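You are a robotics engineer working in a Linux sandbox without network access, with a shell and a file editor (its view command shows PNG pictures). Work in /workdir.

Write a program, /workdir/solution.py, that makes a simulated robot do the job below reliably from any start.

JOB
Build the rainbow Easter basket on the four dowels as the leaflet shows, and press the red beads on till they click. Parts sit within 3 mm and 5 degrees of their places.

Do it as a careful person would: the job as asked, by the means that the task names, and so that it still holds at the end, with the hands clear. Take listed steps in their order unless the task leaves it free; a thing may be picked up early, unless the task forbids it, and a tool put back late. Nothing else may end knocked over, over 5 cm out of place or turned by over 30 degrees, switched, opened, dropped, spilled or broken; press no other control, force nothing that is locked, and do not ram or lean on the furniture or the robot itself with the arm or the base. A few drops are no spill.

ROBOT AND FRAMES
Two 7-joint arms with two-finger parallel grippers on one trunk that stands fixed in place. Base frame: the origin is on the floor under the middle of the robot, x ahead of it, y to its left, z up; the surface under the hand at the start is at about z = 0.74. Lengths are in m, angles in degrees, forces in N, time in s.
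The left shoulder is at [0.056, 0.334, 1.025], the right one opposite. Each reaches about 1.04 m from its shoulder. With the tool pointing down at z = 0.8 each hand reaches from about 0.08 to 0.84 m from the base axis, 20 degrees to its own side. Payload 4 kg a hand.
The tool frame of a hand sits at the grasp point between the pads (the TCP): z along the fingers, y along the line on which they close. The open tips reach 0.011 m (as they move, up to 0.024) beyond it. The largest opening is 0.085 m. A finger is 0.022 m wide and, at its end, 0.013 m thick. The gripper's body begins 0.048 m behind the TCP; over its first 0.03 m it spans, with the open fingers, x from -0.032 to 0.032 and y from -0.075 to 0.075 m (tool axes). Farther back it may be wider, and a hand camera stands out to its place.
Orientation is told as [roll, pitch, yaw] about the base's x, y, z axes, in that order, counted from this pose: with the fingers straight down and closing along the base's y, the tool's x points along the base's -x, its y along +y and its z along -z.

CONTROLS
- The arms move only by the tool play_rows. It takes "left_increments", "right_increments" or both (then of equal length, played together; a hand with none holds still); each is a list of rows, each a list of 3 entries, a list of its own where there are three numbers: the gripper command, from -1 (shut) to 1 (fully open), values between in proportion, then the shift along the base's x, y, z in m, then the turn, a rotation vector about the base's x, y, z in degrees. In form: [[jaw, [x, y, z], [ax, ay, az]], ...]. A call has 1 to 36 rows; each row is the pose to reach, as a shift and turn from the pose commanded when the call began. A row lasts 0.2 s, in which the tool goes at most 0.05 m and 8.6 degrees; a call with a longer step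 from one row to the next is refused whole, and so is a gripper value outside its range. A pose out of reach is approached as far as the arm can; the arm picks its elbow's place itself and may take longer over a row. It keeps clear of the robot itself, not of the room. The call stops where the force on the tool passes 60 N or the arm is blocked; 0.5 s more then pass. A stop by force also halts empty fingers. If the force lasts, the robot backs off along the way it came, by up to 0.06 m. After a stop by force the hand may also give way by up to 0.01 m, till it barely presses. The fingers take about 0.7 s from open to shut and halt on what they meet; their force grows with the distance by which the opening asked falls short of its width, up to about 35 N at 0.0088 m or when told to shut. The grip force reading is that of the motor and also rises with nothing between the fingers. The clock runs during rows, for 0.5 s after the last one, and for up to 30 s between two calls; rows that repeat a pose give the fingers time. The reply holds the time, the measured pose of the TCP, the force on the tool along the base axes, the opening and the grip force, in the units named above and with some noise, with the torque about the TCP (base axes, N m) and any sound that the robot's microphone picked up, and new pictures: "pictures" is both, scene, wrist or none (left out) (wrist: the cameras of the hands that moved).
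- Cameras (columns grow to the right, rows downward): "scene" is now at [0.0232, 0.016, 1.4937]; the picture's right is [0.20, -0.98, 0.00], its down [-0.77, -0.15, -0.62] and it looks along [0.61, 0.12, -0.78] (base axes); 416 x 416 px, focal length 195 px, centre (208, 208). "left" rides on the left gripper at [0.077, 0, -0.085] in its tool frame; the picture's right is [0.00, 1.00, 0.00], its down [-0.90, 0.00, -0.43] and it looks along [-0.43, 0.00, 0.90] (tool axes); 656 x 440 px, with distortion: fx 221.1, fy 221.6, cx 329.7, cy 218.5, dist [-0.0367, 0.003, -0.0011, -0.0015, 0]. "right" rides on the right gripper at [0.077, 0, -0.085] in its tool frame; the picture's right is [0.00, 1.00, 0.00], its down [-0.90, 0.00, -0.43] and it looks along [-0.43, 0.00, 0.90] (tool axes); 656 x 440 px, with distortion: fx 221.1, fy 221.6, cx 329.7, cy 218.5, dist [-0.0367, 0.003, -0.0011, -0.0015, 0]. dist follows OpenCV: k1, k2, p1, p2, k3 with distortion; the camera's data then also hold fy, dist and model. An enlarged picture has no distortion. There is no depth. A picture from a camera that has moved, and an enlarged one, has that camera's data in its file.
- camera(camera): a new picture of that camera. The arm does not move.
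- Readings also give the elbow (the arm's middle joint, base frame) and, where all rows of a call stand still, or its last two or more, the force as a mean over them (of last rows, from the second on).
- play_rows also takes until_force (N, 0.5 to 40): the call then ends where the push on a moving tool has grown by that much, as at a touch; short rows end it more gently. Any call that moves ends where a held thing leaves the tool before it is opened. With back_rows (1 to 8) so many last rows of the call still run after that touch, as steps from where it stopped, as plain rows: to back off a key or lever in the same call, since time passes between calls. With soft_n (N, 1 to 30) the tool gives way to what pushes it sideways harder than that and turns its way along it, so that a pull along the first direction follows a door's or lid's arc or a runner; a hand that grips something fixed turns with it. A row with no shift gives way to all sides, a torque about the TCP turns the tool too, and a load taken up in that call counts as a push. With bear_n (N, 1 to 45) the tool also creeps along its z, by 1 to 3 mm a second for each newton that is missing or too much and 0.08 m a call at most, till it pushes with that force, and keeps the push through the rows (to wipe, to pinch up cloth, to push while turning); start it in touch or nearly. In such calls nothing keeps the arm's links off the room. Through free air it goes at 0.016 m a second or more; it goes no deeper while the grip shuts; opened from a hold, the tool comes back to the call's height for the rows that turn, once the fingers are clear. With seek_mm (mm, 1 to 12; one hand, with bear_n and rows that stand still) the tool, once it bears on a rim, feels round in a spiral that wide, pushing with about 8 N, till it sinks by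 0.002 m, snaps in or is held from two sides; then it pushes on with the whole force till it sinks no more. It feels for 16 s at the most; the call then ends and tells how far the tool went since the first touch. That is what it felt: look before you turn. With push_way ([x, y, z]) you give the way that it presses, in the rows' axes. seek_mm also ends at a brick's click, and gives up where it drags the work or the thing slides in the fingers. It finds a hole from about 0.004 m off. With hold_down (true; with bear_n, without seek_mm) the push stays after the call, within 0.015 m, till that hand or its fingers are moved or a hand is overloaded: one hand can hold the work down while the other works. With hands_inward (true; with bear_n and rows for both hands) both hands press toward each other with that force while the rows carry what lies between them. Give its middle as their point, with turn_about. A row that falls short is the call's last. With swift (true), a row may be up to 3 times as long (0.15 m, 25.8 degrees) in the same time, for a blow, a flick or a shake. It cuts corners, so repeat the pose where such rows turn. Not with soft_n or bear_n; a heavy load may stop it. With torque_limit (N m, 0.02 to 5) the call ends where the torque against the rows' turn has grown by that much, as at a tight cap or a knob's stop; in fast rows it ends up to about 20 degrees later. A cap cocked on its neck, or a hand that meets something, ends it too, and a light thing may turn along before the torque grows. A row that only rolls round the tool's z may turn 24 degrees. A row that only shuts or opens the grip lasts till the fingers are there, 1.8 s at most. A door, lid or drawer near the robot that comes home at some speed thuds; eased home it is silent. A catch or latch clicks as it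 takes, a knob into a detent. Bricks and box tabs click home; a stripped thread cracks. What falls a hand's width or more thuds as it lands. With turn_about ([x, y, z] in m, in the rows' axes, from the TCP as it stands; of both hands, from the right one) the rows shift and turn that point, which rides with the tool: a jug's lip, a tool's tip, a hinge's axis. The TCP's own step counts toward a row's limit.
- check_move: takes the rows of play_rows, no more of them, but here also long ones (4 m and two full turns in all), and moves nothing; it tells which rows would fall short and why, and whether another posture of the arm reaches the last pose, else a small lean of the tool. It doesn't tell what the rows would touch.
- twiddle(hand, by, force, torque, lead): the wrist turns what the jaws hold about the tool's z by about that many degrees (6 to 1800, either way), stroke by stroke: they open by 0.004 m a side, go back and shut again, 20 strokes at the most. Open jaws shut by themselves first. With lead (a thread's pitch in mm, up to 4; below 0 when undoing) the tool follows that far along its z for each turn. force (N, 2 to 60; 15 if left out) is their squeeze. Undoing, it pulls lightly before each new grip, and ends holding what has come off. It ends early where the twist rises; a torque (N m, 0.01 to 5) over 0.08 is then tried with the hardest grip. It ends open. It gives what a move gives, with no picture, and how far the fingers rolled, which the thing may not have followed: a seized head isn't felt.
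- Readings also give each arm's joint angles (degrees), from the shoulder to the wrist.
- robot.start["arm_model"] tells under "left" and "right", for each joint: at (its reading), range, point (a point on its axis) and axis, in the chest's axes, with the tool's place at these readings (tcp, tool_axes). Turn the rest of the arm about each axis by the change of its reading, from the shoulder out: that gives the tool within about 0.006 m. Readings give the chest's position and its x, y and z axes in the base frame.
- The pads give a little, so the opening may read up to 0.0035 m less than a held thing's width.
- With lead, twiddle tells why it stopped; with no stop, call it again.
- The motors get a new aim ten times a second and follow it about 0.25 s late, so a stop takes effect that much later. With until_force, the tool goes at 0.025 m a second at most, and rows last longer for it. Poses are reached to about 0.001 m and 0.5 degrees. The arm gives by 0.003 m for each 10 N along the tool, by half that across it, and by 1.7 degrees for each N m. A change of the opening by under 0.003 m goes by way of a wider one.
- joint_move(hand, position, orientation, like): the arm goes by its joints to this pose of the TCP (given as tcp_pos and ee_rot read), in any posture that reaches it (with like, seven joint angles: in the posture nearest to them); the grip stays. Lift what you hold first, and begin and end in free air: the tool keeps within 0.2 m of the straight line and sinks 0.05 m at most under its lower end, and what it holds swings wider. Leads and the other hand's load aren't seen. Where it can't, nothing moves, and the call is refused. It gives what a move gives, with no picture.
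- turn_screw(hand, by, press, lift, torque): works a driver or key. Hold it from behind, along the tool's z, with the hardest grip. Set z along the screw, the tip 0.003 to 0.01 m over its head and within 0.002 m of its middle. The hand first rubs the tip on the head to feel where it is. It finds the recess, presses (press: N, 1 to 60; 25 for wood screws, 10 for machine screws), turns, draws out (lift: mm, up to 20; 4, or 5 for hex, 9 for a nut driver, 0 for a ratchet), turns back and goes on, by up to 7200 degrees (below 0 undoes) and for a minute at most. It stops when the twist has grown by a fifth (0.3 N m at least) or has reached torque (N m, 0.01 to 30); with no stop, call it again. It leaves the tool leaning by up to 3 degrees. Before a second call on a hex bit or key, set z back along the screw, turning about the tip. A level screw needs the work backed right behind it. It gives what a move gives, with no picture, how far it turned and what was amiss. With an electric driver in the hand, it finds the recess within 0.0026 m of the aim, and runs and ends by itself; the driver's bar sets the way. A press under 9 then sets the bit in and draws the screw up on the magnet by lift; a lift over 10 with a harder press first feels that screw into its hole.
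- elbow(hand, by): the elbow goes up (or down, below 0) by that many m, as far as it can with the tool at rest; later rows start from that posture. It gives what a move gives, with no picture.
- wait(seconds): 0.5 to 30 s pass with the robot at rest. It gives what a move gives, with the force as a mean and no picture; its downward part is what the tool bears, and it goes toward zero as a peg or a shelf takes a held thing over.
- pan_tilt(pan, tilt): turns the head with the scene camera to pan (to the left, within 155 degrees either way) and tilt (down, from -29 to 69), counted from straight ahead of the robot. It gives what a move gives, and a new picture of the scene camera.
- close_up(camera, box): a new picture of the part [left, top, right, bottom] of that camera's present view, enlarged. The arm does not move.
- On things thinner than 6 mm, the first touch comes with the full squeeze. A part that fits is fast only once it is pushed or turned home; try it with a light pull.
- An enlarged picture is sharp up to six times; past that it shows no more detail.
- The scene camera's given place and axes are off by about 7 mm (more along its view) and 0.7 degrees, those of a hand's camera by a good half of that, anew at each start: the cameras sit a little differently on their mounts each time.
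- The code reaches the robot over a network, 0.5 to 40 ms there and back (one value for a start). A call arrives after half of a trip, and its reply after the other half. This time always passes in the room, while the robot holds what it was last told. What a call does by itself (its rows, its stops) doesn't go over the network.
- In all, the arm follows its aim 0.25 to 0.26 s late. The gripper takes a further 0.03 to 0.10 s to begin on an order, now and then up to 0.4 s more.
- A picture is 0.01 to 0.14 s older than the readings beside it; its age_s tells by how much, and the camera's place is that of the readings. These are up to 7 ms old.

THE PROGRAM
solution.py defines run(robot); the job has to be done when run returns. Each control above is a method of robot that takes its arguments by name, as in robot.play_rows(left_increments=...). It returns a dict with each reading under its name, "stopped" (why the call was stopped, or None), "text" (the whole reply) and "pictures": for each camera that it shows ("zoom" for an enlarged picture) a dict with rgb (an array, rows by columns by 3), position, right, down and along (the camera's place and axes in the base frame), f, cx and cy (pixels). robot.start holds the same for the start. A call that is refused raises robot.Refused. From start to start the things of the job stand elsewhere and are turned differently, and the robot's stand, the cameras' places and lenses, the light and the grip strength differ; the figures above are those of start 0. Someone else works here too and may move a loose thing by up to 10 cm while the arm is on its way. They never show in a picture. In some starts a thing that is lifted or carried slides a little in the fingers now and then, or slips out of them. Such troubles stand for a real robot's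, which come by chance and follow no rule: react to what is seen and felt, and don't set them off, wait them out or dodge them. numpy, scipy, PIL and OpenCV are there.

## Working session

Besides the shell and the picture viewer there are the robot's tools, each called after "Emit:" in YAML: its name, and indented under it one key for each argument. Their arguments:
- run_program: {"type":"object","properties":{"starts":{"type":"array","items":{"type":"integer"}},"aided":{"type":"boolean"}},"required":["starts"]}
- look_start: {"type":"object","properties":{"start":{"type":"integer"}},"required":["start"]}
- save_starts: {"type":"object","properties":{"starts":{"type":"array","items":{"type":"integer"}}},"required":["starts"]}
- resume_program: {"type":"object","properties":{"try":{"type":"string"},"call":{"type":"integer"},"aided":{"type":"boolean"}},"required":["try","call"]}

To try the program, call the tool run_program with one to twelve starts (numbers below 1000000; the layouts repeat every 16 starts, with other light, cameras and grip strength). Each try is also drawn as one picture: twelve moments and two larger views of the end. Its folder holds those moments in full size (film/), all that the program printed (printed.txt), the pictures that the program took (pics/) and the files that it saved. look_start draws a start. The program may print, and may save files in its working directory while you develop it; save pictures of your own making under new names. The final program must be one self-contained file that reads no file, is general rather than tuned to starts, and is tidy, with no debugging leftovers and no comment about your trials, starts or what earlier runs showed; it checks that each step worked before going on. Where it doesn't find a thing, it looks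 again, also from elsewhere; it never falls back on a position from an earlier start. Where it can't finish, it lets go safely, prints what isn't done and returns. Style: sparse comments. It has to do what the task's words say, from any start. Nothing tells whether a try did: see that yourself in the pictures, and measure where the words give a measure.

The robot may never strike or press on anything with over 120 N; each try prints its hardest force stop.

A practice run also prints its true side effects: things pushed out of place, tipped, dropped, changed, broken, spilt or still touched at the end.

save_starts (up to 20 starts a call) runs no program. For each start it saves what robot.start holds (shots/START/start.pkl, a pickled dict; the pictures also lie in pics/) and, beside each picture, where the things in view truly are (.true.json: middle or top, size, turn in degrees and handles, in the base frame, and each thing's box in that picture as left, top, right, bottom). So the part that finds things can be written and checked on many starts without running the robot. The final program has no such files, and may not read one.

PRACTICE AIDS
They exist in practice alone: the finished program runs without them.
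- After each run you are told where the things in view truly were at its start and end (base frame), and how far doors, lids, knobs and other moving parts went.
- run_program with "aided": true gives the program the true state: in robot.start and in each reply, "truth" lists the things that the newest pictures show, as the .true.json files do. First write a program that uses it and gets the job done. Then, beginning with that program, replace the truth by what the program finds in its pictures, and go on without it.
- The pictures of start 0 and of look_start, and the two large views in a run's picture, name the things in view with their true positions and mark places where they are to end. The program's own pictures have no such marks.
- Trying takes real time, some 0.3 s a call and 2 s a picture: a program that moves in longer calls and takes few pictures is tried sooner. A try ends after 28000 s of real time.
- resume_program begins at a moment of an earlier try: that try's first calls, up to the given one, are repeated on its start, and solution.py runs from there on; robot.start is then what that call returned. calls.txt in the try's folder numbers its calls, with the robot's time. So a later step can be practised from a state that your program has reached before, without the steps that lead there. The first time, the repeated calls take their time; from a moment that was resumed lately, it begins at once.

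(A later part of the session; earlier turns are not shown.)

```bash
cd /workdir; cat src/f_job.py
```

```text
# ---------------------------------------------------------------- the job

def leaflet_steps():
    """Kind, colour and seats on the base, step by step."""
    for layer, colour in enumerate(RAINBOW):
        middle = level((0, 0, (layer + 0.5) * THICK), 0 if layer % 2 else 90)
        yield Slat, colour, [middle @ pose((0, side * PITCH, 0)) for side in (1, -1)]
    yield Hoop, "white", [level((0, 0, len(RAINBOW) * THICK + Hoop.rest), 90)]
    yield Bead, "red", [pose(dowel + (DOWEL - 0.0015) * UP) for dowel in Base.dowels]


class Builder:
    # Wrist twist, the base's place in the tool frame, and lean.
    BASE_VIEWS = ((-100, (0.03, 0.06, 0.15), (0, 0)), (-50, (0.04, -0.07, 0.17), (22, 0)), (0, (0.03, 0, 0.15), (0, -22)),
                  (50, (0.04, 0.07, 0.17), (-22, 0)), (100, (0.03, -0.06, 0.15), (0, 0)))
    # How far ahead of the base, how far to the arm's side of it, and the forward lean.
    SURVEY_SPOTS = (((0.3, 0.22, 25), (0, 0.25, 0)), ((0.25, 0.04, 15), (0.15, 0.4, 10), (-0.04, 0.12, 0)))
    FLAT = np.array([8, 8, 0.01, 0.01, 0.01, 5])

    def __init__(self, robot):
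        self.arms = [Arm(robot, side) for side in ("left", "right")]
        self.scene = Scene(self.arms)
        self.to_do = list(leaflet_steps())

    # ---- moving

    def go(self, arm, goal):
        """Brings a hand to a pose in free air, with the other out of its way; False if it fell short."""
        for other in self.arms:
            if other is not arm:
                self.park(other)
        arm.parked = False
        return self.travel(arm, goal)

    def park(self, arm):
        if not arm.parked:
            spot = arm.shoulder + turn(45 * arm.sign * UP) @ [0.42, 0, 0]
            self.travel(arm, pose(spot, tool_axes(arm.easy_yaw(spot) - 90 * arm.sign)))
            arm.untangle()
            arm.parked = True

    def travel(self, arm, goal):
        scene = self.scene
        cloud = scene.cloud(goal[:3, 3], arm.held, BOARD + 0.03, 2.0) if scene.base else np.zeros((0, 3))
        sheet = place(scene.leaflet.T, Leaflet.skin()) if scene.leaflet else np.zeros((0, 3))

        def gap(T, points):
            held = distance(T @ arm.hold, arm.held.boxes, points).min(initial=1.0) if arm.held else 1.0
            return min(clearance(T, max(arm.opening, arm.width), points), held)

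        def dodge(T):
            for _ in range(15):
                if gap(T, sheet) > 0.015:
                    break
                T = shifted(T, -0.008 * scene.leaflet.T[:3, 0])
            return T

        hang = max(T[2, 3] - arm.points(T)[:, 2].min() for T in (arm.aim, goal))
        for height in hang + np.array([0.785, 0.86, 0.895, 0.935])[0 if arm.held and goal[2, 3] < 0.84 else 1:]:
            up, across, down = arm.way_to(goal, height, dodge, 0.03 if arm.held else 0.04)
            if min(gap(T, cloud) for T in across) > 0.012:
                break
        arrived = arm.play(up + up[-1:] + across + (across[-1:] + down if down else []))
        if arrived and 0.003 < np.linalg.norm(arm.position - goal[:3, 3]) < 0.03:
            arm.nudge(goal)
        return np.linalg.norm(arm.position - goal[:3, 3]) < 0.005

    def reach(self, arm, goal):
        if not self.go(arm, goal):
            raise Trouble(f"the {arm.side} hand could not get to {np.round(goal[:3, 3], 2)}")

    def view(self, arm, point, offset, yaw, lean=(0, 0, 0), zoom=None):
        """A picture with the point at this offset in the tool frame, or from farther off if need be."""
        axes = tool_axes(yaw, lean)
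        cloud = self.scene.cloud(point, arm.held, within=0.5) if self.scene.base else np.zeros((0, 3))
        for extra in np.arange(0, 0.15, 0.02):
            T = arm.leaned(backed(pose(point - axes @ offset, axes), extra), point)
            held = distance(T @ arm.hold, arm.held.boxes, cloud).min(initial=1.0) if arm.held else 1.0
            if min(clearance(T, max(arm.opening, arm.width), cloud), held) > 0.015:
                break
        self.go(arm, T)
        arm.rest()
        return arm.look(zoom)

    # ---- looking

    def find_base(self, arm, views):
        """Finds the base in the views, or else in new ones, and measures it from above."""
        scene = self.scene
        held = [] if arm.held is None else [arm.held]
        ahead = scene.base.position if scene.base else np.array([0.45, 0, BOARD])
        for side in (0, 0.2, -0.2, None):
            plan = Plan(views, (0.55, 0), (0.5, 0.7), BOARD + Base.rest, [h for part in held for h in part.hulls()])
            for found in plan.find(Base, "green", 0.4)[:2]:
                if scene.base is None:
                    scene.base = found
                scene.move_base(found.T @ level((0, 0, 0), 90 * round((yaw_of(scene.base.T) - yaw_of(found.T)) / 90)))
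                view = self.view(arm, found.position, np.array([0.06, 0, 0.17]), arm.easy_yaw(found.position))
                if self.track_base(view, np.array([10, 10, 8, 1, 1, 5]), 0.015):
                    return
            if side is not None:
                spot = ahead + [0, side, 0]
                views = [self.view(arm, spot, np.array([0.04, 0, 0.27]), arm.easy_yaw(spot))]
        raise Trouble("the base is not to be seen")

    def track_base(self, view, spread=FLAT, reach=0.004):
        scene = self.scene
        hidden = scene.base.hulls()[2:] + [hull for part in [*scene.built, view.arm.held] if part for hull in part.hulls()]
        T, quality = fit(scene.base, scene.base.T, [view], spread, reach, hidden)
        if quality > 0.5:
            scene.move_base(level((*T[:2, 3], scene.base.position[2]), yaw_of(T)))
        return quality > 0.5

    def calibrate(self, arm):
        """Finds how the hand's camera sits on its mount, by looking at the base from all sides."""
        base = self.scene.base
        for _ in range(3):
            easy = arm.easy_yaw(base.position)
            views = [self.view(arm, base.position, np.array(offset), easy + arm.sign * twist,
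                               turn((easy - 180) * UP) @ [*lean, 0]) for twist, offset, lean in self.BASE_VIEWS]
            T, quality = fit(base, base.T, views, np.array([10, 10, 0.5, 0.3, 0.3, 5]), 0.012, arm=arm)
            if quality > 0.84:
                base.T = level(T[:3, 3], yaw_of(T))
                return
            arm.mount = np.eye(4)
            self.find_base(arm, views[-1:])
        raise Trouble(f"the pictures of the {arm.side} hand do not agree")

    def survey(self, thorough=False):
        """Finds the leaflet and the parts that are still loose."""
        scene, views = self.scene, []
        for spots in self.SURVEY_SPOTS:
            for arm in sorted(self.arms, key=lambda arm: arm.parked):
                arm.opening = OPEN
                for ahead, side, lean in spots:
                    spot = scene.base.position + [ahead, arm.sign * side, 0]
                    views.append(self.view(arm, spot, np.array([0.04, 0, 0.22]), 180, (0, -lean, 0)))
            middle = scene.base.position[:2]
            for leaflet in Plan(views, middle + [0.4, 0], (0.2, 0.5), TABLE).find(Leaflet, "white", 0.3)[:1]:
                if leaflet.setting < 0.7:
                    scene.leaflet = Leaflet("white", leaflet.T @ tilted(0, Leaflet.lean))
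            known, scene.loose = scene.loose, []
            plan = Plan(views, middle + [0.13, 0], (0.36, 0.62), hidden=scene.screens())
            for kind, colour, seats in self.to_do:
                scene.loose += [part for part in plan.find(kind, colour) if part.setting > 0.3][:len(seats)]
            for part, old in itertools.product(scene.loose, known):
                if part.colour == old.colour and np.linalg.norm(part.position - old.position) < 0.02:
                    part.failed = old.failed
            if len(scene.loose) == sum(len(seats) for *_, seats in self.to_do) and not thorough:
                break
        if scene.area is None and scene.loose:
            spread = np.array([part.position for part in scene.loose])
            scene.area = box(*zip(spread.min(0), spread.max(0)))[:, :2]

    def inspect(self, arm, part, yaw):
        """Measures a loose part from two sides."""
        arm.opening = OPEN
        height = 0.17 if isinstance(part, Hoop) else 0.125
        zoom = (part.points()[:, None] + 0.012 * CORNERS).reshape(-1, 3)
        views = [self.view(arm, part.position, np.array([0.05, side, height]), yaw, zoom=zoom) for side in (0.07, -0.02)]
        guesses = [part.T]
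        if isinstance(part, Slat):
            flat = level((*part.position[:2], BOARD + 0.002), yaw_of(part.T))
            guesses += [flat @ tilted(roll, 0) for roll in (35, -35, 80, -80)]
        T, quality = best_fit(part, guesses, views, part.spread, reach=0.01, hidden=self.scene.screens(part))
        if quality < 0.6:
            raise Trouble(f"the {part} is not where it was seen")
        part.T = part.resting(T)

    def check_hold(self, arm, view):
        """Measures how the part lies in the fingers."""
        part = arm.held
        T, quality = fit(part, part.T, [view], part.play, 0.006)
        if quality < 0.5:
            raise Trouble(f"the {part} does not lie in the fingers as it should")
        part.T, arm.hold = T, inverse(arm.T) @ T

    # ---- handling

    def pick(self, arm, part, grasp):
        """Takes the part; True if the fingers have a good bite on it."""
        part.failed.append((arm, grasp.T))
        arm.opening = grasp.opening
        self.reach(arm, backed(grasp.T, 0.045))
        arm.rest()
        T, quality = fit(part, part.T, [arm.look(part.points())], self.FLAT, 0.005, self.scene.screens(part))
        if quality < 0.45:
            raise Trouble(f"the {part} has moved")
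        part.T, goal = T, T @ inverse(grasp.hold)
        above = max(grasp.bite, 0) + (0.014 if isinstance(part, Bead) else 0.01)
        arm.settle(backed(goal, above), [[0, 0, 0.024]], 0.0008)
        arm.nudge(goal, 0, 0.0015, until_force=3)
        short = (goal[:3, 3] - arm.position) @ goal[:3, 2]
        if grasp.bite - short < part.bites[0] - 0.001:
            raise Trouble(f"the fingers met something beside the {part}")
        if grasp.bite - short < -0.002:
            arm.pinch()
        else:
            arm.grip(0)
        if abs(arm.width - grasp.span) > 0.004:
            raise Trouble(f"the fingers missed the {part}")
        arm.held, arm.hold = part, shifted(grasp.hold, short * UP)
        arm.play(arm.line(shifted(arm.aim, 0.012 * UP), 0.004))
        arm.back(0.03 * UP)
        part.failed = []
        return grasp.bite - short >= part.bites[1] - 0.001

    def let_go(self, arm, way):
        arm.held = None
        arm.grip(arm.width + 0.011)
        arm.play(arm.line(shifted(arm.aim, way), 0.015))

    def lay_down(self, arm, seat):
        part, goal = arm.held, self.scene.free_spot(arm, seat)
        self.reach(arm, shifted(goal, 0.015 * UP))
        arm.nudge(shifted(goal, -0.012 * UP), 0, 0.0015, until_force=2.5)
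        arm.back((0.0005 + 0.005 * abs(goal[2, 1])) * UP)
        self.let_go(arm, -0.04 * goal[:3, 2])
        part.T = level((*part.position[:2], BOARD + part.rest), yaw_of(part.T))

    def line_up(self, arm, seat):
        """Holds the part just over its dowels. Returns its seat, spun as suits the arm, or None if it can't."""
        scene, part = self.scene, arm.held
        rise = scene.rise(part, seat)
        for _ in range(4):
            spun = scene.seating(arm, part, arm.hold, seat)[1]
            if spun is None:
                return None
            over = shifted(scene.base.T @ spun, (rise + 0.01) * UP)
            if np.linalg.norm(part.position - over[:3, 3]) < 0.015:
                arm.nudge(over @ inverse(arm.hold))
            else:
                self.reach(arm, over @ inverse(arm.hold))
            arm.rest()
            view = arm.look(np.vstack([part.points(), scene.base.hulls()[1]]))
            self.check_hold(arm, view if len(part.holes) else arm.look(part.points()))
            if not self.track_base(view):
                self.find_base(arm, [arm.look()])
                continue
            over = shifted(scene.base.T @ spun, (rise + 0.01) * UP)
            if np.abs(place(over, part.skin()) - place(part.T, part.skin())).max() < 0.007:
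                holes = place(arm.hold, part.holes if len(part.holes) else [[0, 0, -part.rest]])
                arm.settle(shifted(over, -0.007 * UP) @ inverse(arm.hold), holes, 0.0005)
                return spun
        return None

    def sink(self, arm, z, step, force):
        """Lowers the held part to a height or till it meets something, and tells how far above that it ended."""
        arm.play(arm.line(shifted(arm.aim, (z - arm.held.position[2]) * UP), step), until_force=force)
        return arm.held.position[2] - z

    def thread(self, arm, spun):
        """Slides a slat or the hoop down its dowels."""
        part, z = arm.held, (self.scene.base.T @ spun)[2, 3]
        if self.sink(arm, z + self.scene.rise(part, spun) - 0.009, 0.001, 2.5) > 0.002:
            return False
        before = part.T
        self.check_hold(arm, arm.look(part.points()))
        if np.abs(place(part.T, part.holes) - place(before, part.holes)).max() > 0.004:
            return False
        for force in (4, 6):
            if part.position[2] - z > 0.006:
                self.sink(arm, z + 0.004, 0.005, force)
        return self.sink(arm, z - 0.001, 0.001, 3) < 0.004

    def press(self, arm, spun):
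        """Presses a bead on till it clicks."""
        z = (self.scene.base.T @ spun)[2, 3]
        self.sink(arm, z - 0.004, 0.0008, 10)
        return "snap" in arm.text

    def seat(self, arm, seat):
        """Puts the held part on its seat and lets go; False if it is still in the hand."""
        part = arm.held
        for _ in range(3):
            spun = self.line_up(arm, seat)
            if spun is None:
                return False
            rise = self.scene.rise(part, seat)
            if self.press(arm, spun) if isinstance(part, Bead) else self.thread(arm, spun):
                self.let_go(arm, (rise + 0.02) * UP)
                part.T = self.scene.base.T @ spun
                return True
            clear = (self.scene.base.T @ spun)[2, 3] + rise + 0.01
            arm.play(arm.line(shifted(arm.aim, (clear - part.position[2]) * UP), 0.008))
        return False

    def check_seated(self, arm, part):
        arm.rest()
        dowels = [] if isinstance(part, Bead) else self.scene.base.hulls()[2:]
        T, quality = fit(part, part.T, [arm.look(part.points())], np.array([2, 2, 3, 1, 2, 1]), 0.004, dowels)
        if quality < 0.4 or np.abs(place(T, part.skin()) - place(part.T, part.skin())).max() > 0.005:
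            raise Trouble(f"the {part} is not on its seat")

    def fetch(self, colour, seats):
        """One go at the next part of a step; True once it is on its seat."""
        scene = self.scene
        parts = [part for part in scene.loose if part.colour == colour]
        if not parts:
            raise Trouble(f"no {colour} part is to be seen")
        side = min(self.arms, key=lambda arm: arm.parked).sign
        part = max(parts, key=lambda part: side * part.position[1])
        seat = seats[0]
        arm, grasp, _ = scene.grasp(part, seat)
        self.inspect(arm, part, tool_yaw(grasp.T))
        arm, grasp, direct = scene.grasp(part, seat)
        if self.pick(arm, part, grasp) and direct and self.seat(arm, seat):
            self.check_seated(arm, part)
            scene.loose.remove(part)
            scene.built.append(part)
            del seats[0]
        else:
            self.lay_down(arm, seat)

    def recover(self, seat):
        """Empties the hands."""
        for arm in self.arms:
            if arm.held:
                self.lay_down(arm, seat)
            elif not arm.parked and arm.opening < OPEN:
                self.let_go(arm, -0.04 * arm.T[:3, 2])

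    def build(self):
        for arm in self.arms:
            self.park(arm)
        self.find_base(self.arms[0], [arm.first for arm in self.arms])
        for arm in self.arms:
            self.calibrate(arm)
        self.survey()
        while self.to_do:
            kind, colour, seats = self.to_do[0]
            side = min(self.arms, key=lambda arm: arm.parked).sign
            seats.sort(key=lambda seat: -side * (self.scene.base.T @ seat)[1, 3])
            count = len(seats)
            for attempt in range(8):
                try:
                    self.fetch(colour, seats)
                except Trouble as trouble:
                    print(f"Trying again: {trouble}.")
                    self.recover(seats[0])
                    self.survey(thorough=attempt > 1)
                if len(seats) < count:
                    break
            else:
                raise Trouble(f"the {colour} {kind.__name__.lower()} could not be fitted")
            if not seats:
                del self.to_do[0]


def run(robot):
    builder = Builder(robot)
    try:
        builder.build()
    except Trouble as trouble:
        left = ", ".join(f"{len(seats)} {colour} {kind.__name__.lower()}" for kind, colour, seats in builder.to_do)
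        print(f"Stopped: {trouble}. Not fitted: {left}.")
    for arm in builder.arms:
        builder.park(arm)
```

```bash
cd /workdir; cat dev/build.sh dev/log.py dev/odd.py dev/n.sh dev/df.py dev/t10.py dev/lib.py; cat lay.txt | head -60
```

```text
#!/bin/bash
# build.sh [maxtrouble] [maxparts] [extra.py]
cd /workdir; cat src/*.py > solution.py
if [ -n "$1" ]; then cat dev/log.py >> solution.py; echo "MAXTROUBLE,MAXPARTS=$1,${2:-99}" >> solution.py; [ -n "$3" ] && cat dev/$3 >> solution.py; fi
python -c "import solution"


# ======== dev logging
import pickle,time,re,traceback,functools
np.set_printoptions(suppress=True,linewidth=200,precision=4)
NOTES=[]; FITS=[]; STATE=dict(n=0,t=0,truth=None,troubles=0,depth=0)
def note(*a): NOTES.append(f"[{STATE['n']} {STATE['t']:.0f}s] "+' '.join(str(x) for x in a))
def fmt(T): return f"{T[:3,3].round(4)} y{yaw_of(T):.1f} rp{roll_and_pitch(T).round(1)}"
class Proxy:
    def __init__(s,r): s.r=r; s.start=r.start; s.Refused=r.Refused
    def __getattr__(s,name):
        def call(**k):
            out=getattr(s.r,name)(**k); STATE['n']+=1; STATE['t']=out.get('time_s',STATE['t'])
            for p in (out.get('pictures') or {}).values(): p['n']=STATE['n']+1
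            if out.get('truth'): STATE['truth']=out['truth']
            extra=[l for l in out['text'].split('\n') if not re.match(r'(time_s|left_|right_|chest|head pan|picture|(left|right) joints allow|\s*$)',l)]
            extra=[l.split('; the commanded')[0] for l in extra if 'changed by as much as was asked' not in l]
            if name in('play_rows','joint_move') and extra: note('   reply:',' | '.join(extra)[:260])
            if name=='joint_move': note('joint_move',out[k['hand']+'_joint angles'])
            return out
        return call
_fit=fit
def fit(part,T,views,spread,reach=0.008,hidden=(),arm=None):
    R,q=_fit(part,T,views,spread,reach,hidden,arm); D=inverse(T)@R
    note(f"   fit {part} pics{[v.picture.get('n') for v in views]} q={q:.2f} d={(D[:3,3]*1e3).round(1)} r={turn_of(D[:3,:3]).round(1)}")
    FITS.append(dict(kind=type(part).__name__,colour=part.colour,T=T,R=R,q=q,spread=spread,reach=reach,hidden=list(hidden),
      views=[dict(pic={k:x for k,x in v.picture.items() if k!='rgb'},side=v.arm.side,tool=v.tool,width=v.width,mount=v.arm.mount) for v in views]))
    return R,q
def traced(cls,name,say):
    f=getattr(cls,name)
    @functools.wraps(f)
    def g(self,*a,**k):
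        t0=time.process_time()
        try: r=f(self,*a,**k)
        except Trouble as e:
            if not hasattr(e,'seen'):
                e.seen=1; note('TROUBLE in',name,e); STATE['troubles']+=1
            raise
        m=say(self,r,time.process_time()-t0,*a,**k)
        if m: note(name,m)
        return r
    setattr(cls,name,g)
def st(a): return f"{a.side} at {a.position} F{a.force} w{a.width}"
traced(Scene,'grasp',lambda s,r,t,p,seat:f"{p} {fmt(p.T)} {r[0].side} direct={r[2]} lean{tool_lean(r[1].T)[:2].round()} off{r[1].hold[0,3]:.3f} bite{r[1].bite*1e3:.1f} room{(r[1].opening-r[1].span)*1e3:.0f} span{r[1].span:.4f} tw{r[0].twist(r[1].T):.0f} {t:.1f}s")
traced(Scene,'free_spot',lambda s,r,t,a,seat:f"{r[:3,3]} lean{tool_lean(r)[:2].round()} {t:.1f}s")
traced(Builder,'travel',lambda s,r,t,a,g:None if r else f"SHORT goal {g[:3,3]} lean{tool_lean(g)[:2].round()} tw{a.twist(g):.0f} str{a.stretch(g):.3f} {st(a)} j{a.joints}")
traced(Builder,'survey',lambda s,r,t,*a,**k:f"{len(s.scene.loose)} parts leaflet {s.scene.leaflet and s.scene.leaflet.position} {t:.1f}s "+' '.join(f"{p.colour[:2]}{p.position[:2].round(3)}" for p in s.scene.loose))
traced(Builder,'calibrate',lambda s,r,t,a:f"{a.side} {fmt(s.scene.base.T)} mount {a.mount[:3,3]} {turn_of(a.mount[:3,:3]).round(2)}")
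traced(Builder,'find_base',lambda s,r,t,*a:fmt(s.scene.base.T))
traced(Builder,'pick',lambda s,r,t,a,p,g:f"{r} {st(a)} hold z {a.hold[2,3]:.4f} planned {g.hold[2,3]:.4f}")
traced(Arm,'pinch',lambda s,r,t:st(s))
traced(Arm,'nudge',lambda s,r,t,*a,**k:st(s)+f' goal {a[0][:3,3]}' if k else None)
traced(Builder,'lay_down',lambda s,r,t,a,seat:st(a))
traced(Builder,'line_up',lambda s,r,t,a,seat:f"{r is not None} {st(a)} base {fmt(s.scene.base.T)}"+('' if r is None else f" err{((a.held.position-(s.scene.base.T@r)[:3,3])*1e3).round(1)} tw{a.twist(a.T):.0f} lean{tool_lean(a.T)[:2].round(1)}"))
traced(Builder,'sink',lambda s,r,t,a,*k:f"left {r*1e3:.1f} {st(a)}")
traced(Builder,'seat',lambda s,r,t,a,seat:f"{r}")
for n in('inspect','check_hold','check_seated','thread','press','reach','recover'): traced(Builder,n,lambda *a,**k:None)
_fetch=Builder.fetch
def fetch(self,*a,**k):
    if STATE['troubles']>=MAXTROUBLE or len(self.scene.built)>=MAXPARTS: raise KeyboardInterrupt
    note('======',a[0],len(self.scene.built))
    return _fetch(self,*a,**k)
Builder.fetch=fetch
_run=run
def run(robot):
    try: _run(Proxy(robot))
    except KeyboardInterrupt: print('dev stop')
    except Exception: note(traceback.format_exc()); print(traceback.format_exc()[-600:])
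    print('time',round(STATE['t']),'calls',STATE['n'],'troubles',STATE['troubles'])
    open('notes.txt','w').write('\n'.join(NOTES)+'\n'); pickle.dump(FITS,open('fits.pkl','wb'))
def build(self):
    for arm in self.arms: self.park(arm)
    self.find_base(self.arms[0], [arm.first for arm in self.arms])
    for arm in self.arms: self.calibrate(arm)
    self.survey(); sc=self.scene
    for part in sorted(sc.loose,key=lambda p:p.position[1]):
        if sc.inside(part.position)>.035 or not isinstance(part,Slat): continue
        seats=[s for k,c,s in self.to_do if c==part.colour][0]; seat=min(seats,key=lambda T:abs((sc.base.T@T)[1,3]-part.position[1]))
        note('======',part,part.position)
        for attempt in range(3):
            try:
                arm,g,_=sc.grasp(part,seat); self.inspect(arm,part,tool_yaw(g.T))
                if part.position[2]>BOARD+.004 and abs(part.T[2,2])>.995: break
                arm,g,d=sc.grasp(part,seat); self.pick(arm,part,g)
                arm.rest()
                try: self.check_hold(arm,arm.look(part.points()))
                except Trouble: pass
                self.lay_down(arm,seat)
            except Trouble as e:
                print(e); self.recover(seat)
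                if 'slipped' in str(e): break
Builder.build=build
#!/bin/bash
# n.sh run-prefix : condensed notes
for d in /workdir/runs/$1*; do echo "#### $d"; grep -E "${2:-TROUBLE|reply|SHORT|joint_move|Error|line [0-9]+}" $d/notes.txt | cut -c1-${3:-220}; done
# df.py run idx... : draw logged fits by picture number
from lib import *
def load(run):
    return pickle.load(open(f'/workdir/runs/{run}/fits.pkl','rb'))
def views(run,F):
    V=[]
    for v in F['views']:
        a=Fake(v['side']); a.T=v['tool']; a.width=v['width']; a.mount=v['mount']; p=dict(v['pic'])
        f=glob.glob(f"/workdir/runs/{run}/pics/{p['n']:03d}_*.png")[0]; p['rgb']=cv2.imread(f)[...,::-1].copy(); V.append(View(p,a))
    return V
if __name__=='__main__':
    ims=[]
    for arg in sys.argv[2:]:
        run,ns=arg.split(':'); L=load(run)
        for n in ns.split(','):
            F=[F for F in L if any(v['pic'].get('n')==int(n.rstrip('b')) for v in F['views']) and (F['kind']=='Base')==n.endswith('b')][-1]
            part=globals()[F['kind']](F['colour'],F['R'])
            for v in views(run,F):
                im=draw(v,[part],F['hidden']); cv2.putText(im,f"{run[4:]} {v.picture['n']} q{F['q']:.2f}",(3,18),0,.6,(0,255,255),2); ims.append(im)
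    mos(ims,int(sys.argv[1]),'/workdir/v.png')
from lib import *
import json
def world(s):
    d=pickle.load(open(f'/workdir/shots/{s}/start.pkl','rb')); r=types.SimpleNamespace(start=d)
    arms=[Arm(r,x) for x in('left','right')]; sc=Scene(arms)
    th={}
    for c in('scene','left','right'):
        for t in json.load(open(f'/workdir/shots/{s}/pics/000_{c}.true.json'))['things']: th[tuple(t['centre'])]=t
    for t in th.values():
        c=np.array(t['centre']); n=t['name']
        if 'base' in n: sc.base=Base('green',level((*c[:2],.767),wrap(t['yaw'],90)))
        elif 'hoop' in n: sc.loose.append(Hoop('white',level((*c[:2],c[2]-.0415),t['yaw'])))
        elif 'bead' in n: sc.loose.append(Bead('red',level((*c[:2],c[2]-.0015),0)))
        elif 'slat' in n:
            T=level((*c[:2],c[2]+.0005),t['yaw']); p=Slat('purple',T); p.tilt=t['tilt']; sc.loose.append(p)
    sp=np.array([p.position for p in sc.loose]); sc.area=box(*zip(sp.min(0),sp.max(0)))[:,:2]
    for p in sc.loose:
        if getattr(p,'tilt',0)>8:
            o=[p.T@tilted(k*p.tilt,0) for k in(1,-1)]; p.T=min(o,key=lambda T:sc.inside(T[:3,3]+.01*T[:3,2]))
        else: p.T=p.resting(p.T)
    V=[a.first for a in arms]
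    l=Plan(V,sc.base.position[:2]+[.4,0],(.2,.5),TABLE).find(Leaflet,'white',.3)
    if l: sc.leaflet=Leaflet('white',l[0].T@tilted(0,23))
    return sc
if __name__=='__main__':
  for s in map(int,sys.argv[1:]):
    sc=world(s); steps=list(leaflet_steps()); print('start',s,sc.base.position,sc.leaflet and sc.leaflet.position,len(sc.loose))
    for p in sc.loose:
        seats=steps[6][2] if isinstance(p,Hoop) else steps[7][2] if isinstance(p,Bead) else steps[0][2]
        seat=min(seats,key=lambda T:abs((sc.base.T@T)[1,3]-p.position[1])); t0=time.time()
        try: a,g,d=sc.grasp(p,seat)
        except Trouble as e: print('   !!',e,p.position); continue
        ln=tool_lean(g.T); dt=time.time()-t0
        if not d or np.linalg.norm(ln)>1 or dt>2 or p.position[2]<.75:
            print('  ',type(p).__name__,p.position,getattr(p,'tilt',''),a.side,'direct' if d else 'RELAY','lean',ln[:2].round(),'off',round(g.hold[0,3],3),'bite',round(g.bite*1e3,1),'room',round((g.opening-g.span)*1e3),'tw',round(a.twist(g.T)),'clr',round(1e3*clearance(g.T,g.opening,sc.cloud(p.position,p))),'t',round(dt,1))
import sys,glob,pickle,time,types; sys.path.insert(0,'/workdir')
from mos import mos
exec(''.join(open(f).read() for f in sorted(glob.glob('/workdir/src/*.py'))))
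np.set_printoptions(suppress=True,linewidth=200,precision=3)
class Fake:
    def __init__(s,side): s.side=side; s.mount=np.eye(4)
def views_of(L,arms=None):
    arms=arms or {s:Fake(s) for s in('left','right')}
    V=[]
    for e in L:
        a=arms[e['side']]; a.T=e['T']; a.width=e['width']; v=View(e['pic'],a); v.e=e; V.append(v)
    return V,arms
def draw(v,parts,hidden=(),k=1,reach=.0012):
    im=cv2.resize(np.clip(v.picture['rgb'],0,255).astype(np.uint8)[...,::-1],None,fx=k,fy=k,interpolation=cv2.INTER_CUBIC)
    fr=v.free(hidden)
    cs,_=cv2.findContours(cv2.resize(fr,None,fx=k,fy=k,interpolation=0),cv2.RETR_LIST,cv2.CHAIN_APPROX_NONE); cv2.drawContours(im,cs,-1,(255,255,0),1)
    for p in parts:
        for m in marks_of(p,p.T,v,fr,reach):
            for u,d in zip(m['uv'],misses(m,p.T)): cv2.circle(im,tuple(np.round((u+.5)*k-.5).astype(int)),1,(0,255,0) if abs(d)<.0005 else (0,0,255),-1)
        for c,piece in p.outlines:
            h=cv2.convexHull(np.round(((v.project(place(p.T,piece))+.5)*k-.5)*16).clip(-1e6,1e6).astype(np.int32)); cv2.polylines(im,[h],True,(255,0,0),1,cv2.LINE_AA,4) if k>1 else None
    return im
start 0 [0.4739, 0.3349, 1.0969] [0.4522, -0.0832, 1.0735] [0.0, -0.1, 0.0] [0.0, 0.0, 0.0] [11.4, 51.3] [0.0, -0.0, 1.0247]
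    basket hoop [0.712, 0.114, 0.792] [0.14, 0.128, 0.089] -69.0 0 [0.748, 0.837] {}
    basket slat [0.466, 0.321, 0.752] [0.14, 0.018, 0.009] 58.0 0 [0.748, 0.757] {}
    basket slat [0.467, 0.527, 0.752] [0.14, 0.018, 0.009] -147.0 0 [0.748, 0.757] {}
    basket slat [0.509, -0.284, 0.752] [0.14, 0.018, 0.009] -3.0 0 [0.748, 0.757] {}
    basket slat [0.542, -0.034, 0.752] [0.14, 0.018, 0.009] -59.0 0 [0.748, 0.757] {}
    basket slat [0.555, 0.326, 0.752] [0.14, 0.018, 0.009] -88.0 0 [0.748, 0.757] {}
    basket slat [0.611, -0.074, 0.752] [0.14, 0.018, 0.009] -92.0 0 [0.748, 0.757] {}
    basket slat [0.638, 0.519, 0.752] [0.14, 0.018, 0.009] 19.0 0 [0.748, 0.757] {}
    basket slat [0.65, 0.401, 0.752] [0.14, 0.018, 0.009] -97.0 0 [0.748, 0.757] {}
    basket slat [0.657, 0.242, 0.752] [0.14, 0.018, 0.009] -171.0 0 [0.748, 0.757] {}
    basket slat [0.664, -0.252, 0.752] [0.14, 0.018, 0.009] 53.0 0 [0.748, 0.757] {}
    basket slat [0.665, -0.073, 0.752] [0.14, 0.018, 0.009] -90.0 0 [0.748, 0.757] {}
    basket slat [0.719, -0.073, 0.752] [0.14, 0.018, 0.009] -88.0 0 [0.748, 0.757] {}
    dowel base [0.505, 0.126, 0.794] [0.15, 0.15, 0.091] -90.0 0 [0.748, 0.839] {}
    wooden bead [0.605, 0.335, 0.757] [0.021, 0.021, 0.018] -150.0 0 [0.748, 0.766] {}
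    wooden bead [0.692, 0.433, 0.757] [0.021, 0.021, 0.018] 69.0 0 [0.748, 0.766] {}
start 1 [0.4807, 0.2533, 1.0427] [0.4446, -0.1175, 1.0503] [0.0, 0.0, 0.1] [0.0, 0.0, 0.0] [10.5, 56.6] [0.0, 0.0002, 1.0247]
    basket hoop [0.625, 0.075, 0.792] [0.14, 0.128, 0.089] -90.0 0 [0.748, 0.837] {}
    basket slat [0.348, -0.085, 0.749] [0.14, 0.018, 0.009] 88.0 90 [0.74, 0.758] {}
    basket slat [0.404, 0.251, 0.752] [0.14, 0.018, 0.009] -81.0 0 [0.748, 0.757] {}
    basket slat [0.407, 0.465, 0.752] [0.14, 0.018, 0.009] -125.0 0 [0.748, 0.757] {}
    basket slat [0.433, -0.195, 0.752] [0.14, 0.018, 0.009] 10.0 0 [0.748, 0.757] {}
    basket slat [0.449, 0.275, 0.752] [0.14, 0.018, 0.009] -90.0 0 [0.748, 0.757] {}
    basket slat [0.488, 0.254, 0.752] [0.14, 0.018, 0.009] 89.0 0 [0.748, 0.757] {}
    basket slat [0.542, -0.325, 0.752] [0.14, 0.018, 0.009] -6.0 0 [0.748, 0.757] {}
    basket slat [0.557, -0.125, 0.752] [0.14, 0.018, 0.009] -92.0 0 [0.748, 0.757] {}
    basket slat [0.557, 0.275, 0.752] [0.14, 0.018, 0.009] -92.0 0 [0.748, 0.757] {}
    basket slat [0.666, 0.299, 0.752] [0.14, 0.018, 0.009] -84.0 0 [0.748, 0.757] {}
    basket slat [0.692, -0.097, 0.752] [0.14, 0.018, 0.009] 77.0 0 [0.748, 0.757] {}
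    basket slat [0.735, 0.069, 0.744] [0.14, 0.018, 0.009] 94.0 0 [0.74, 0.749] {}
    dowel base [0.452, 0.075, 0.794] [0.15, 0.15, 0.091] -90.0 0 [0.748, 0.839] {}
    wooden bead [0.546, 0.476, 0.757] [0.021, 0.021, 0.018] 89.0 0 [0.748, 0.766] {}
    wooden bead [0.716, 0.207, 0.749] [0.021, 0.021, 0.018] -16.0 0 [0.74, 0.758] {}
start 2 [0.4531, 0.3005, 1.0279] [0.4284, -0.1673, 1.0697] [0.0, -0.1, 0.1] [0.0, 0.0, 0.0] [6.0, 60.7] [0.0001, -0.0001, 1.0247]
    basket hoop [0.483, 0.038, 0.792] [0.14, 0.128, 0.089] -4.0 0 [0.748, 0.837] {}
    basket slat [0.195, 0.306, 0.744] [0.14, 0.018, 0.009] 92.0 0 [0.74, 0.749] {}
    basket slat [0.245, -0.125, 0.752] [0.14, 0.018, 0.009] -92.0 0 [0.748, 0.757] {}
    basket slat [0.286, 0.395, 0.752] [0.14, 0.018, 0.009] -128.0 0 [0.748, 0.757] {}
    basket slat [0.299, -0.125, 0.752] [0.14, 0.018, 0.009] -90.0 0 [0.748, 0.757] {}
    basket slat [0.366, -0.223, 0.752] [0.14, 0.018, 0.009] 74.0 0 [0.748, 0.757] {}
    basket slat [0.407, 0.308, 0.752] [0.14, 0.018, 0.009] -78.0 0 [0.748, 0.757] {}
    basket slat [0.408, 0.449, 0.752] [0.14, 0.018, 0.009] -135.0 0 [0.748, 0.757] {}
    basket slat [0.422, -0.263, 0.752] [0.14, 0.018, 0.009] -91.0 0 [0.748, 0.757] {}
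    basket slat [0.498, 0.334, 0.752] [0.14, 0.018, 0.009] 84.0 0 [0.748, 0.757] {}
    basket slat [0.564, -0.212, 0.751] [0.14, 0.018, 0.009] 34.0 6 [0.74, 0.762] {}
    basket slat [0.564, 0.298, 0.744] [0.14, 0.018, 0.009] -89.0 0 [0.74, 0.749] {}
    basket slat [0.581, -0.005, 0.744] [0.14, 0.018, 0.009] -88.0 0 [0.74, 0.749] {}
    dowel base [0.302, 0.075, 0.794] [0.15, 0.15, 0.091] -90.0 0 [0.748, 0.839] {}
    wooden bead [0.304, 0.297, 0.757] [0.021, 0.021, 0.018] -49.0 0 [0.748, 0.766] {}
    wooden bead [0.441, 0.17, 0.757] [0.021, 0.021, 0.018] 171.0 0 [0.748, 0.766] {}
start 3 [0.4609, 0.2868, 1.0934] [0.4358, -0.1465, 1.0958] [0.1, 0.0, 0.0] [0.0, 0.0, 0.0] [9.5, 59.2] [0.0001, -0.0001, 1.0247]
    basket hoop [0.57, 0.048, 0.792] [0.14, 0.128, 0.089] -177.0 0 [0.748, 0.837] {}
    basket slat [0.292, -0.232, 0.752] [0.14, 0.018, 0.009] 79.0 0 [0.748, 0.757] {}
    basket slat [0.294, 0.226, 0.752] [0.14, 0.018, 0.009] 91.0 0 [0.748, 0.757] {}
    basket slat [0.36, 0.432, 0.752] [0.14, 0.018, 0.009] 138.0 0 [0.748, 0.757] {}
    basket slat [0.362, -0.138, 0.752] [0.14, 0.018, 0.009] -90.0 0 [0.748, 0.757] {}
    basket slat [0.364, 0.262, 0.752] [0.14, 0.018, 0.009] -90.0 0 [0.748, 0.757] {}
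    basket slat [0.409, -0.324, 0.752] [0.14, 0.018, 0.009] 4.0 0 [0.748, 0.757] {}
    basket slat [0.416, -0.139, 0.752] [0.14, 0.018, 0.009] -88.0 0 [0.748, 0.757] {}
```

View /workdir/o0.png

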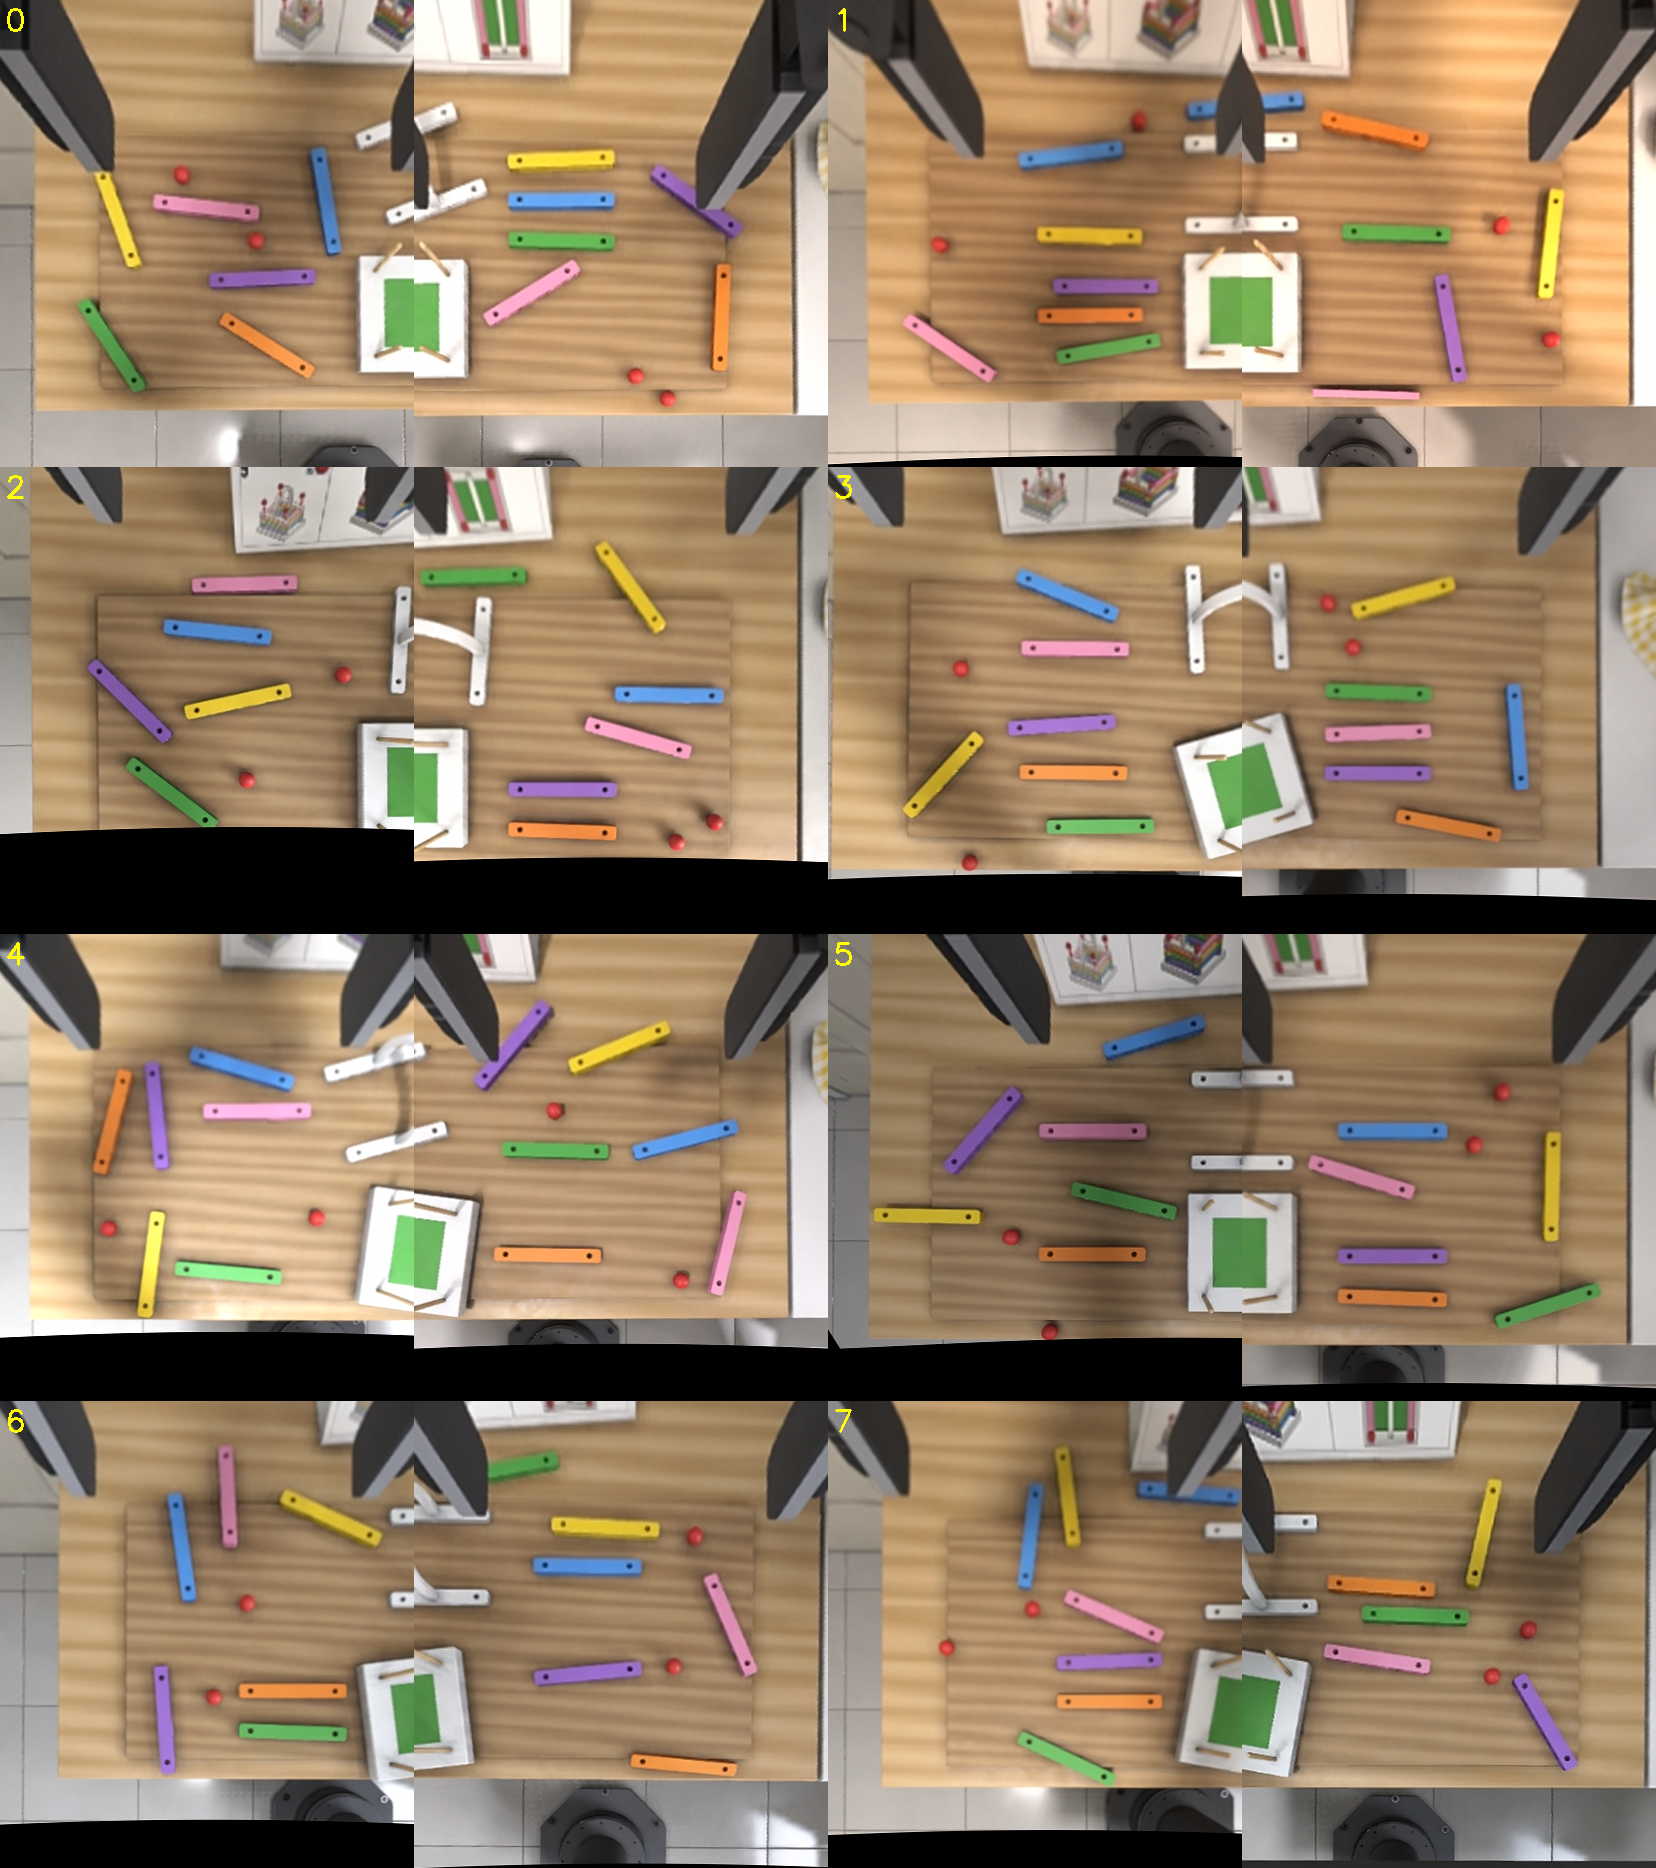

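View /workdir/o1.png

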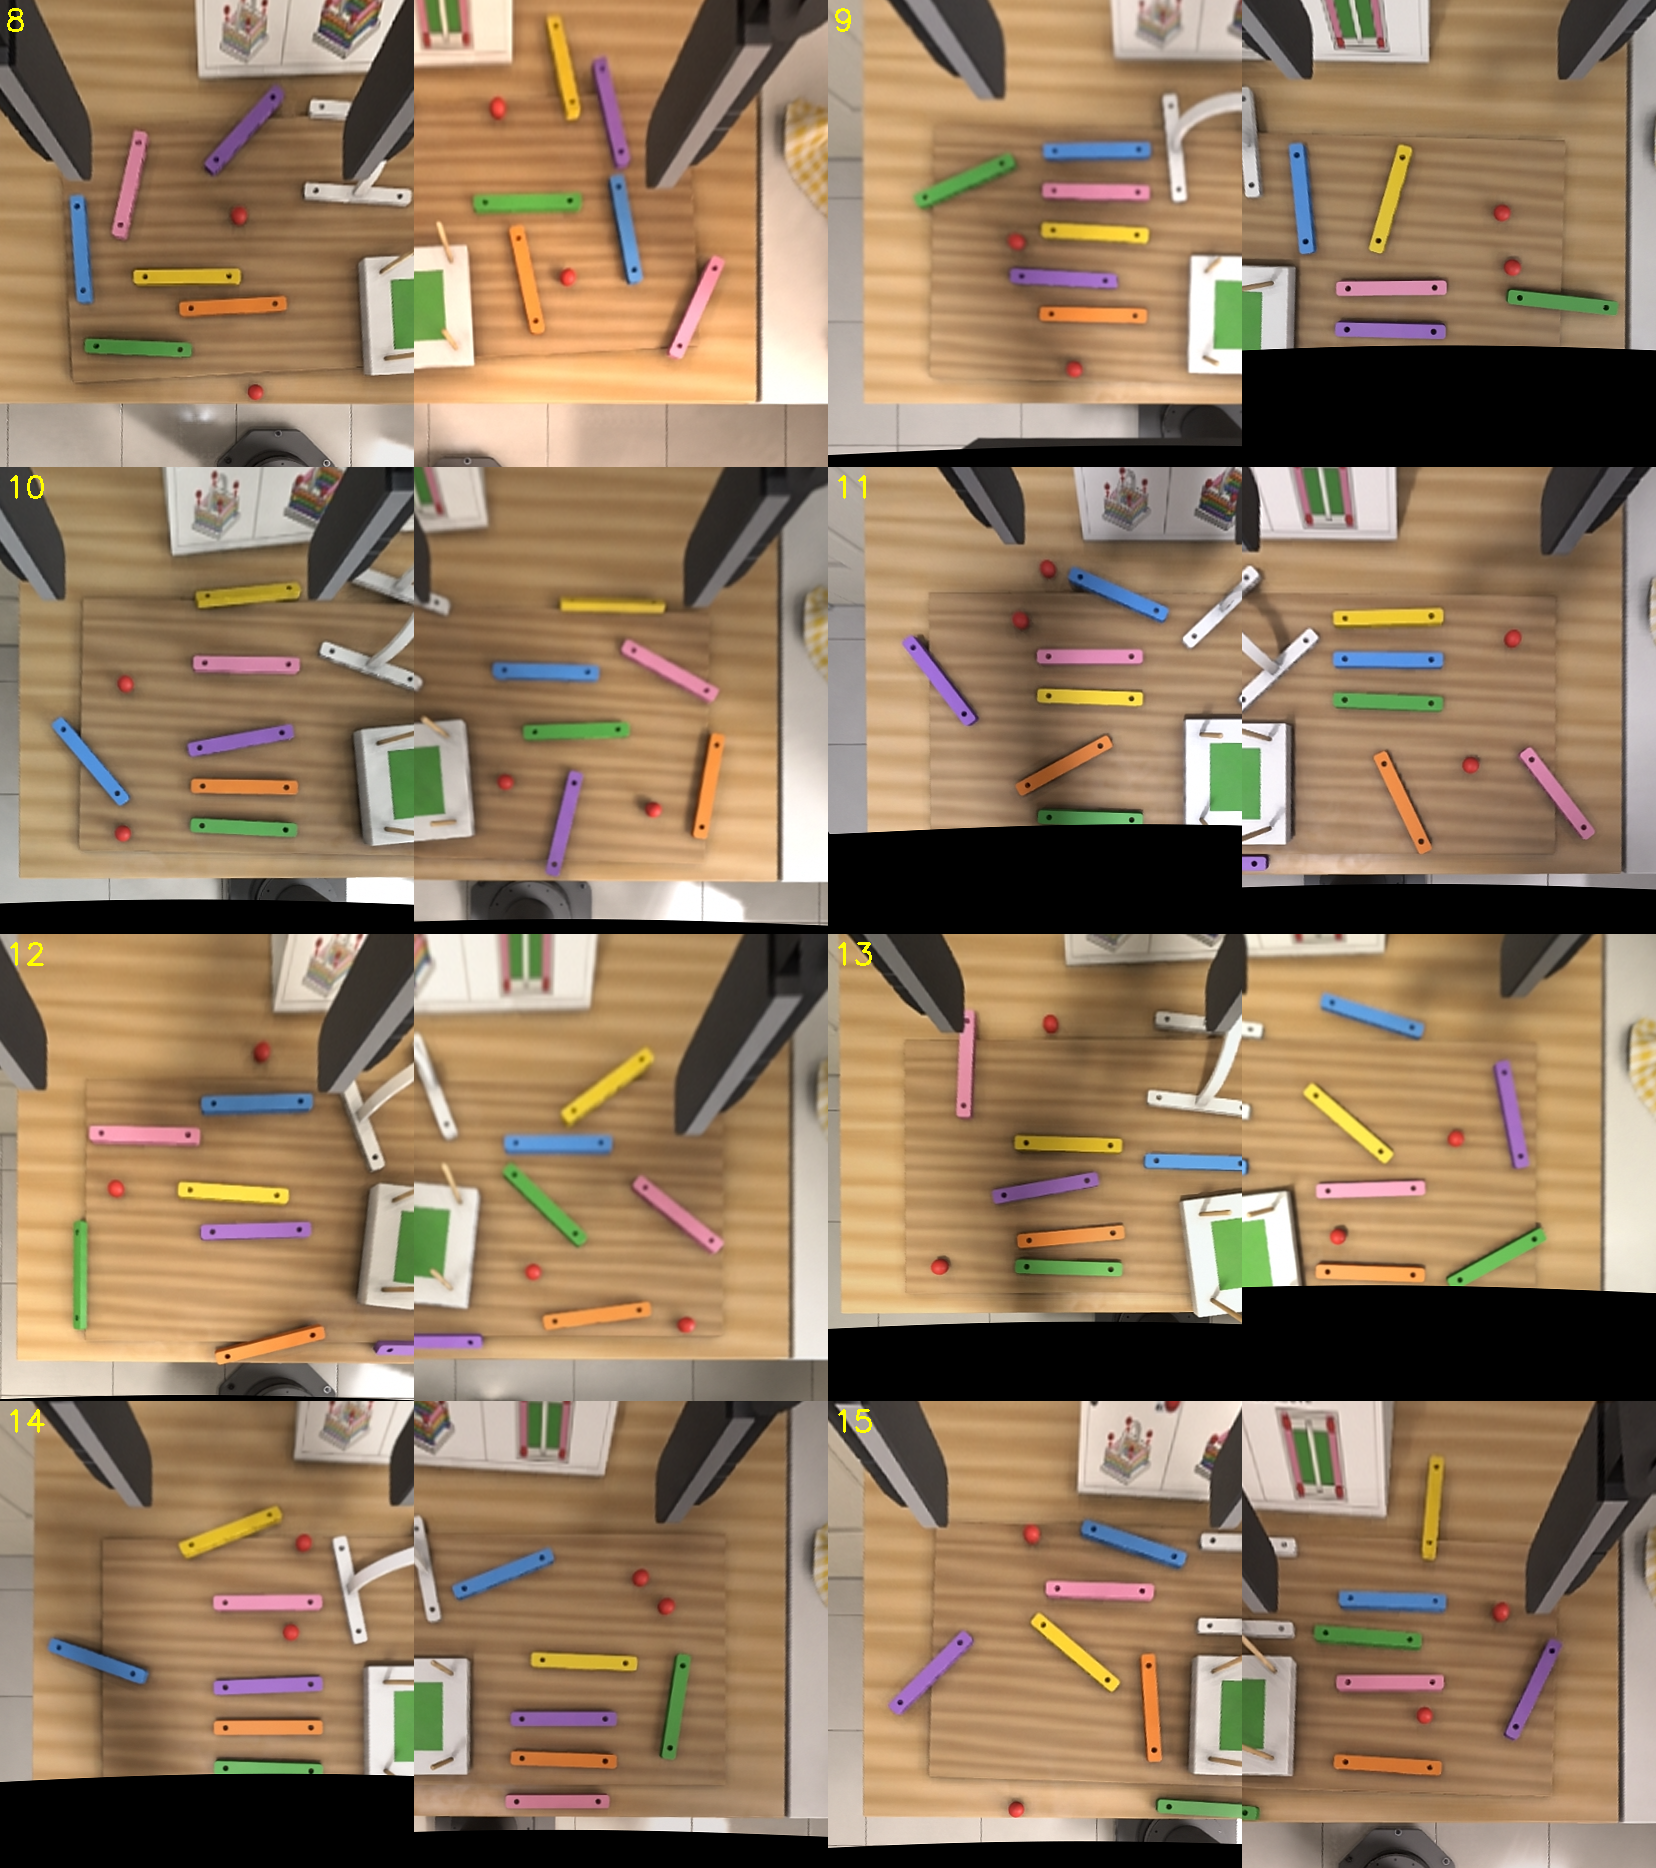

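```bash
cd /workdir; dev/build.sh 6 99
```

```text
(no output)
```

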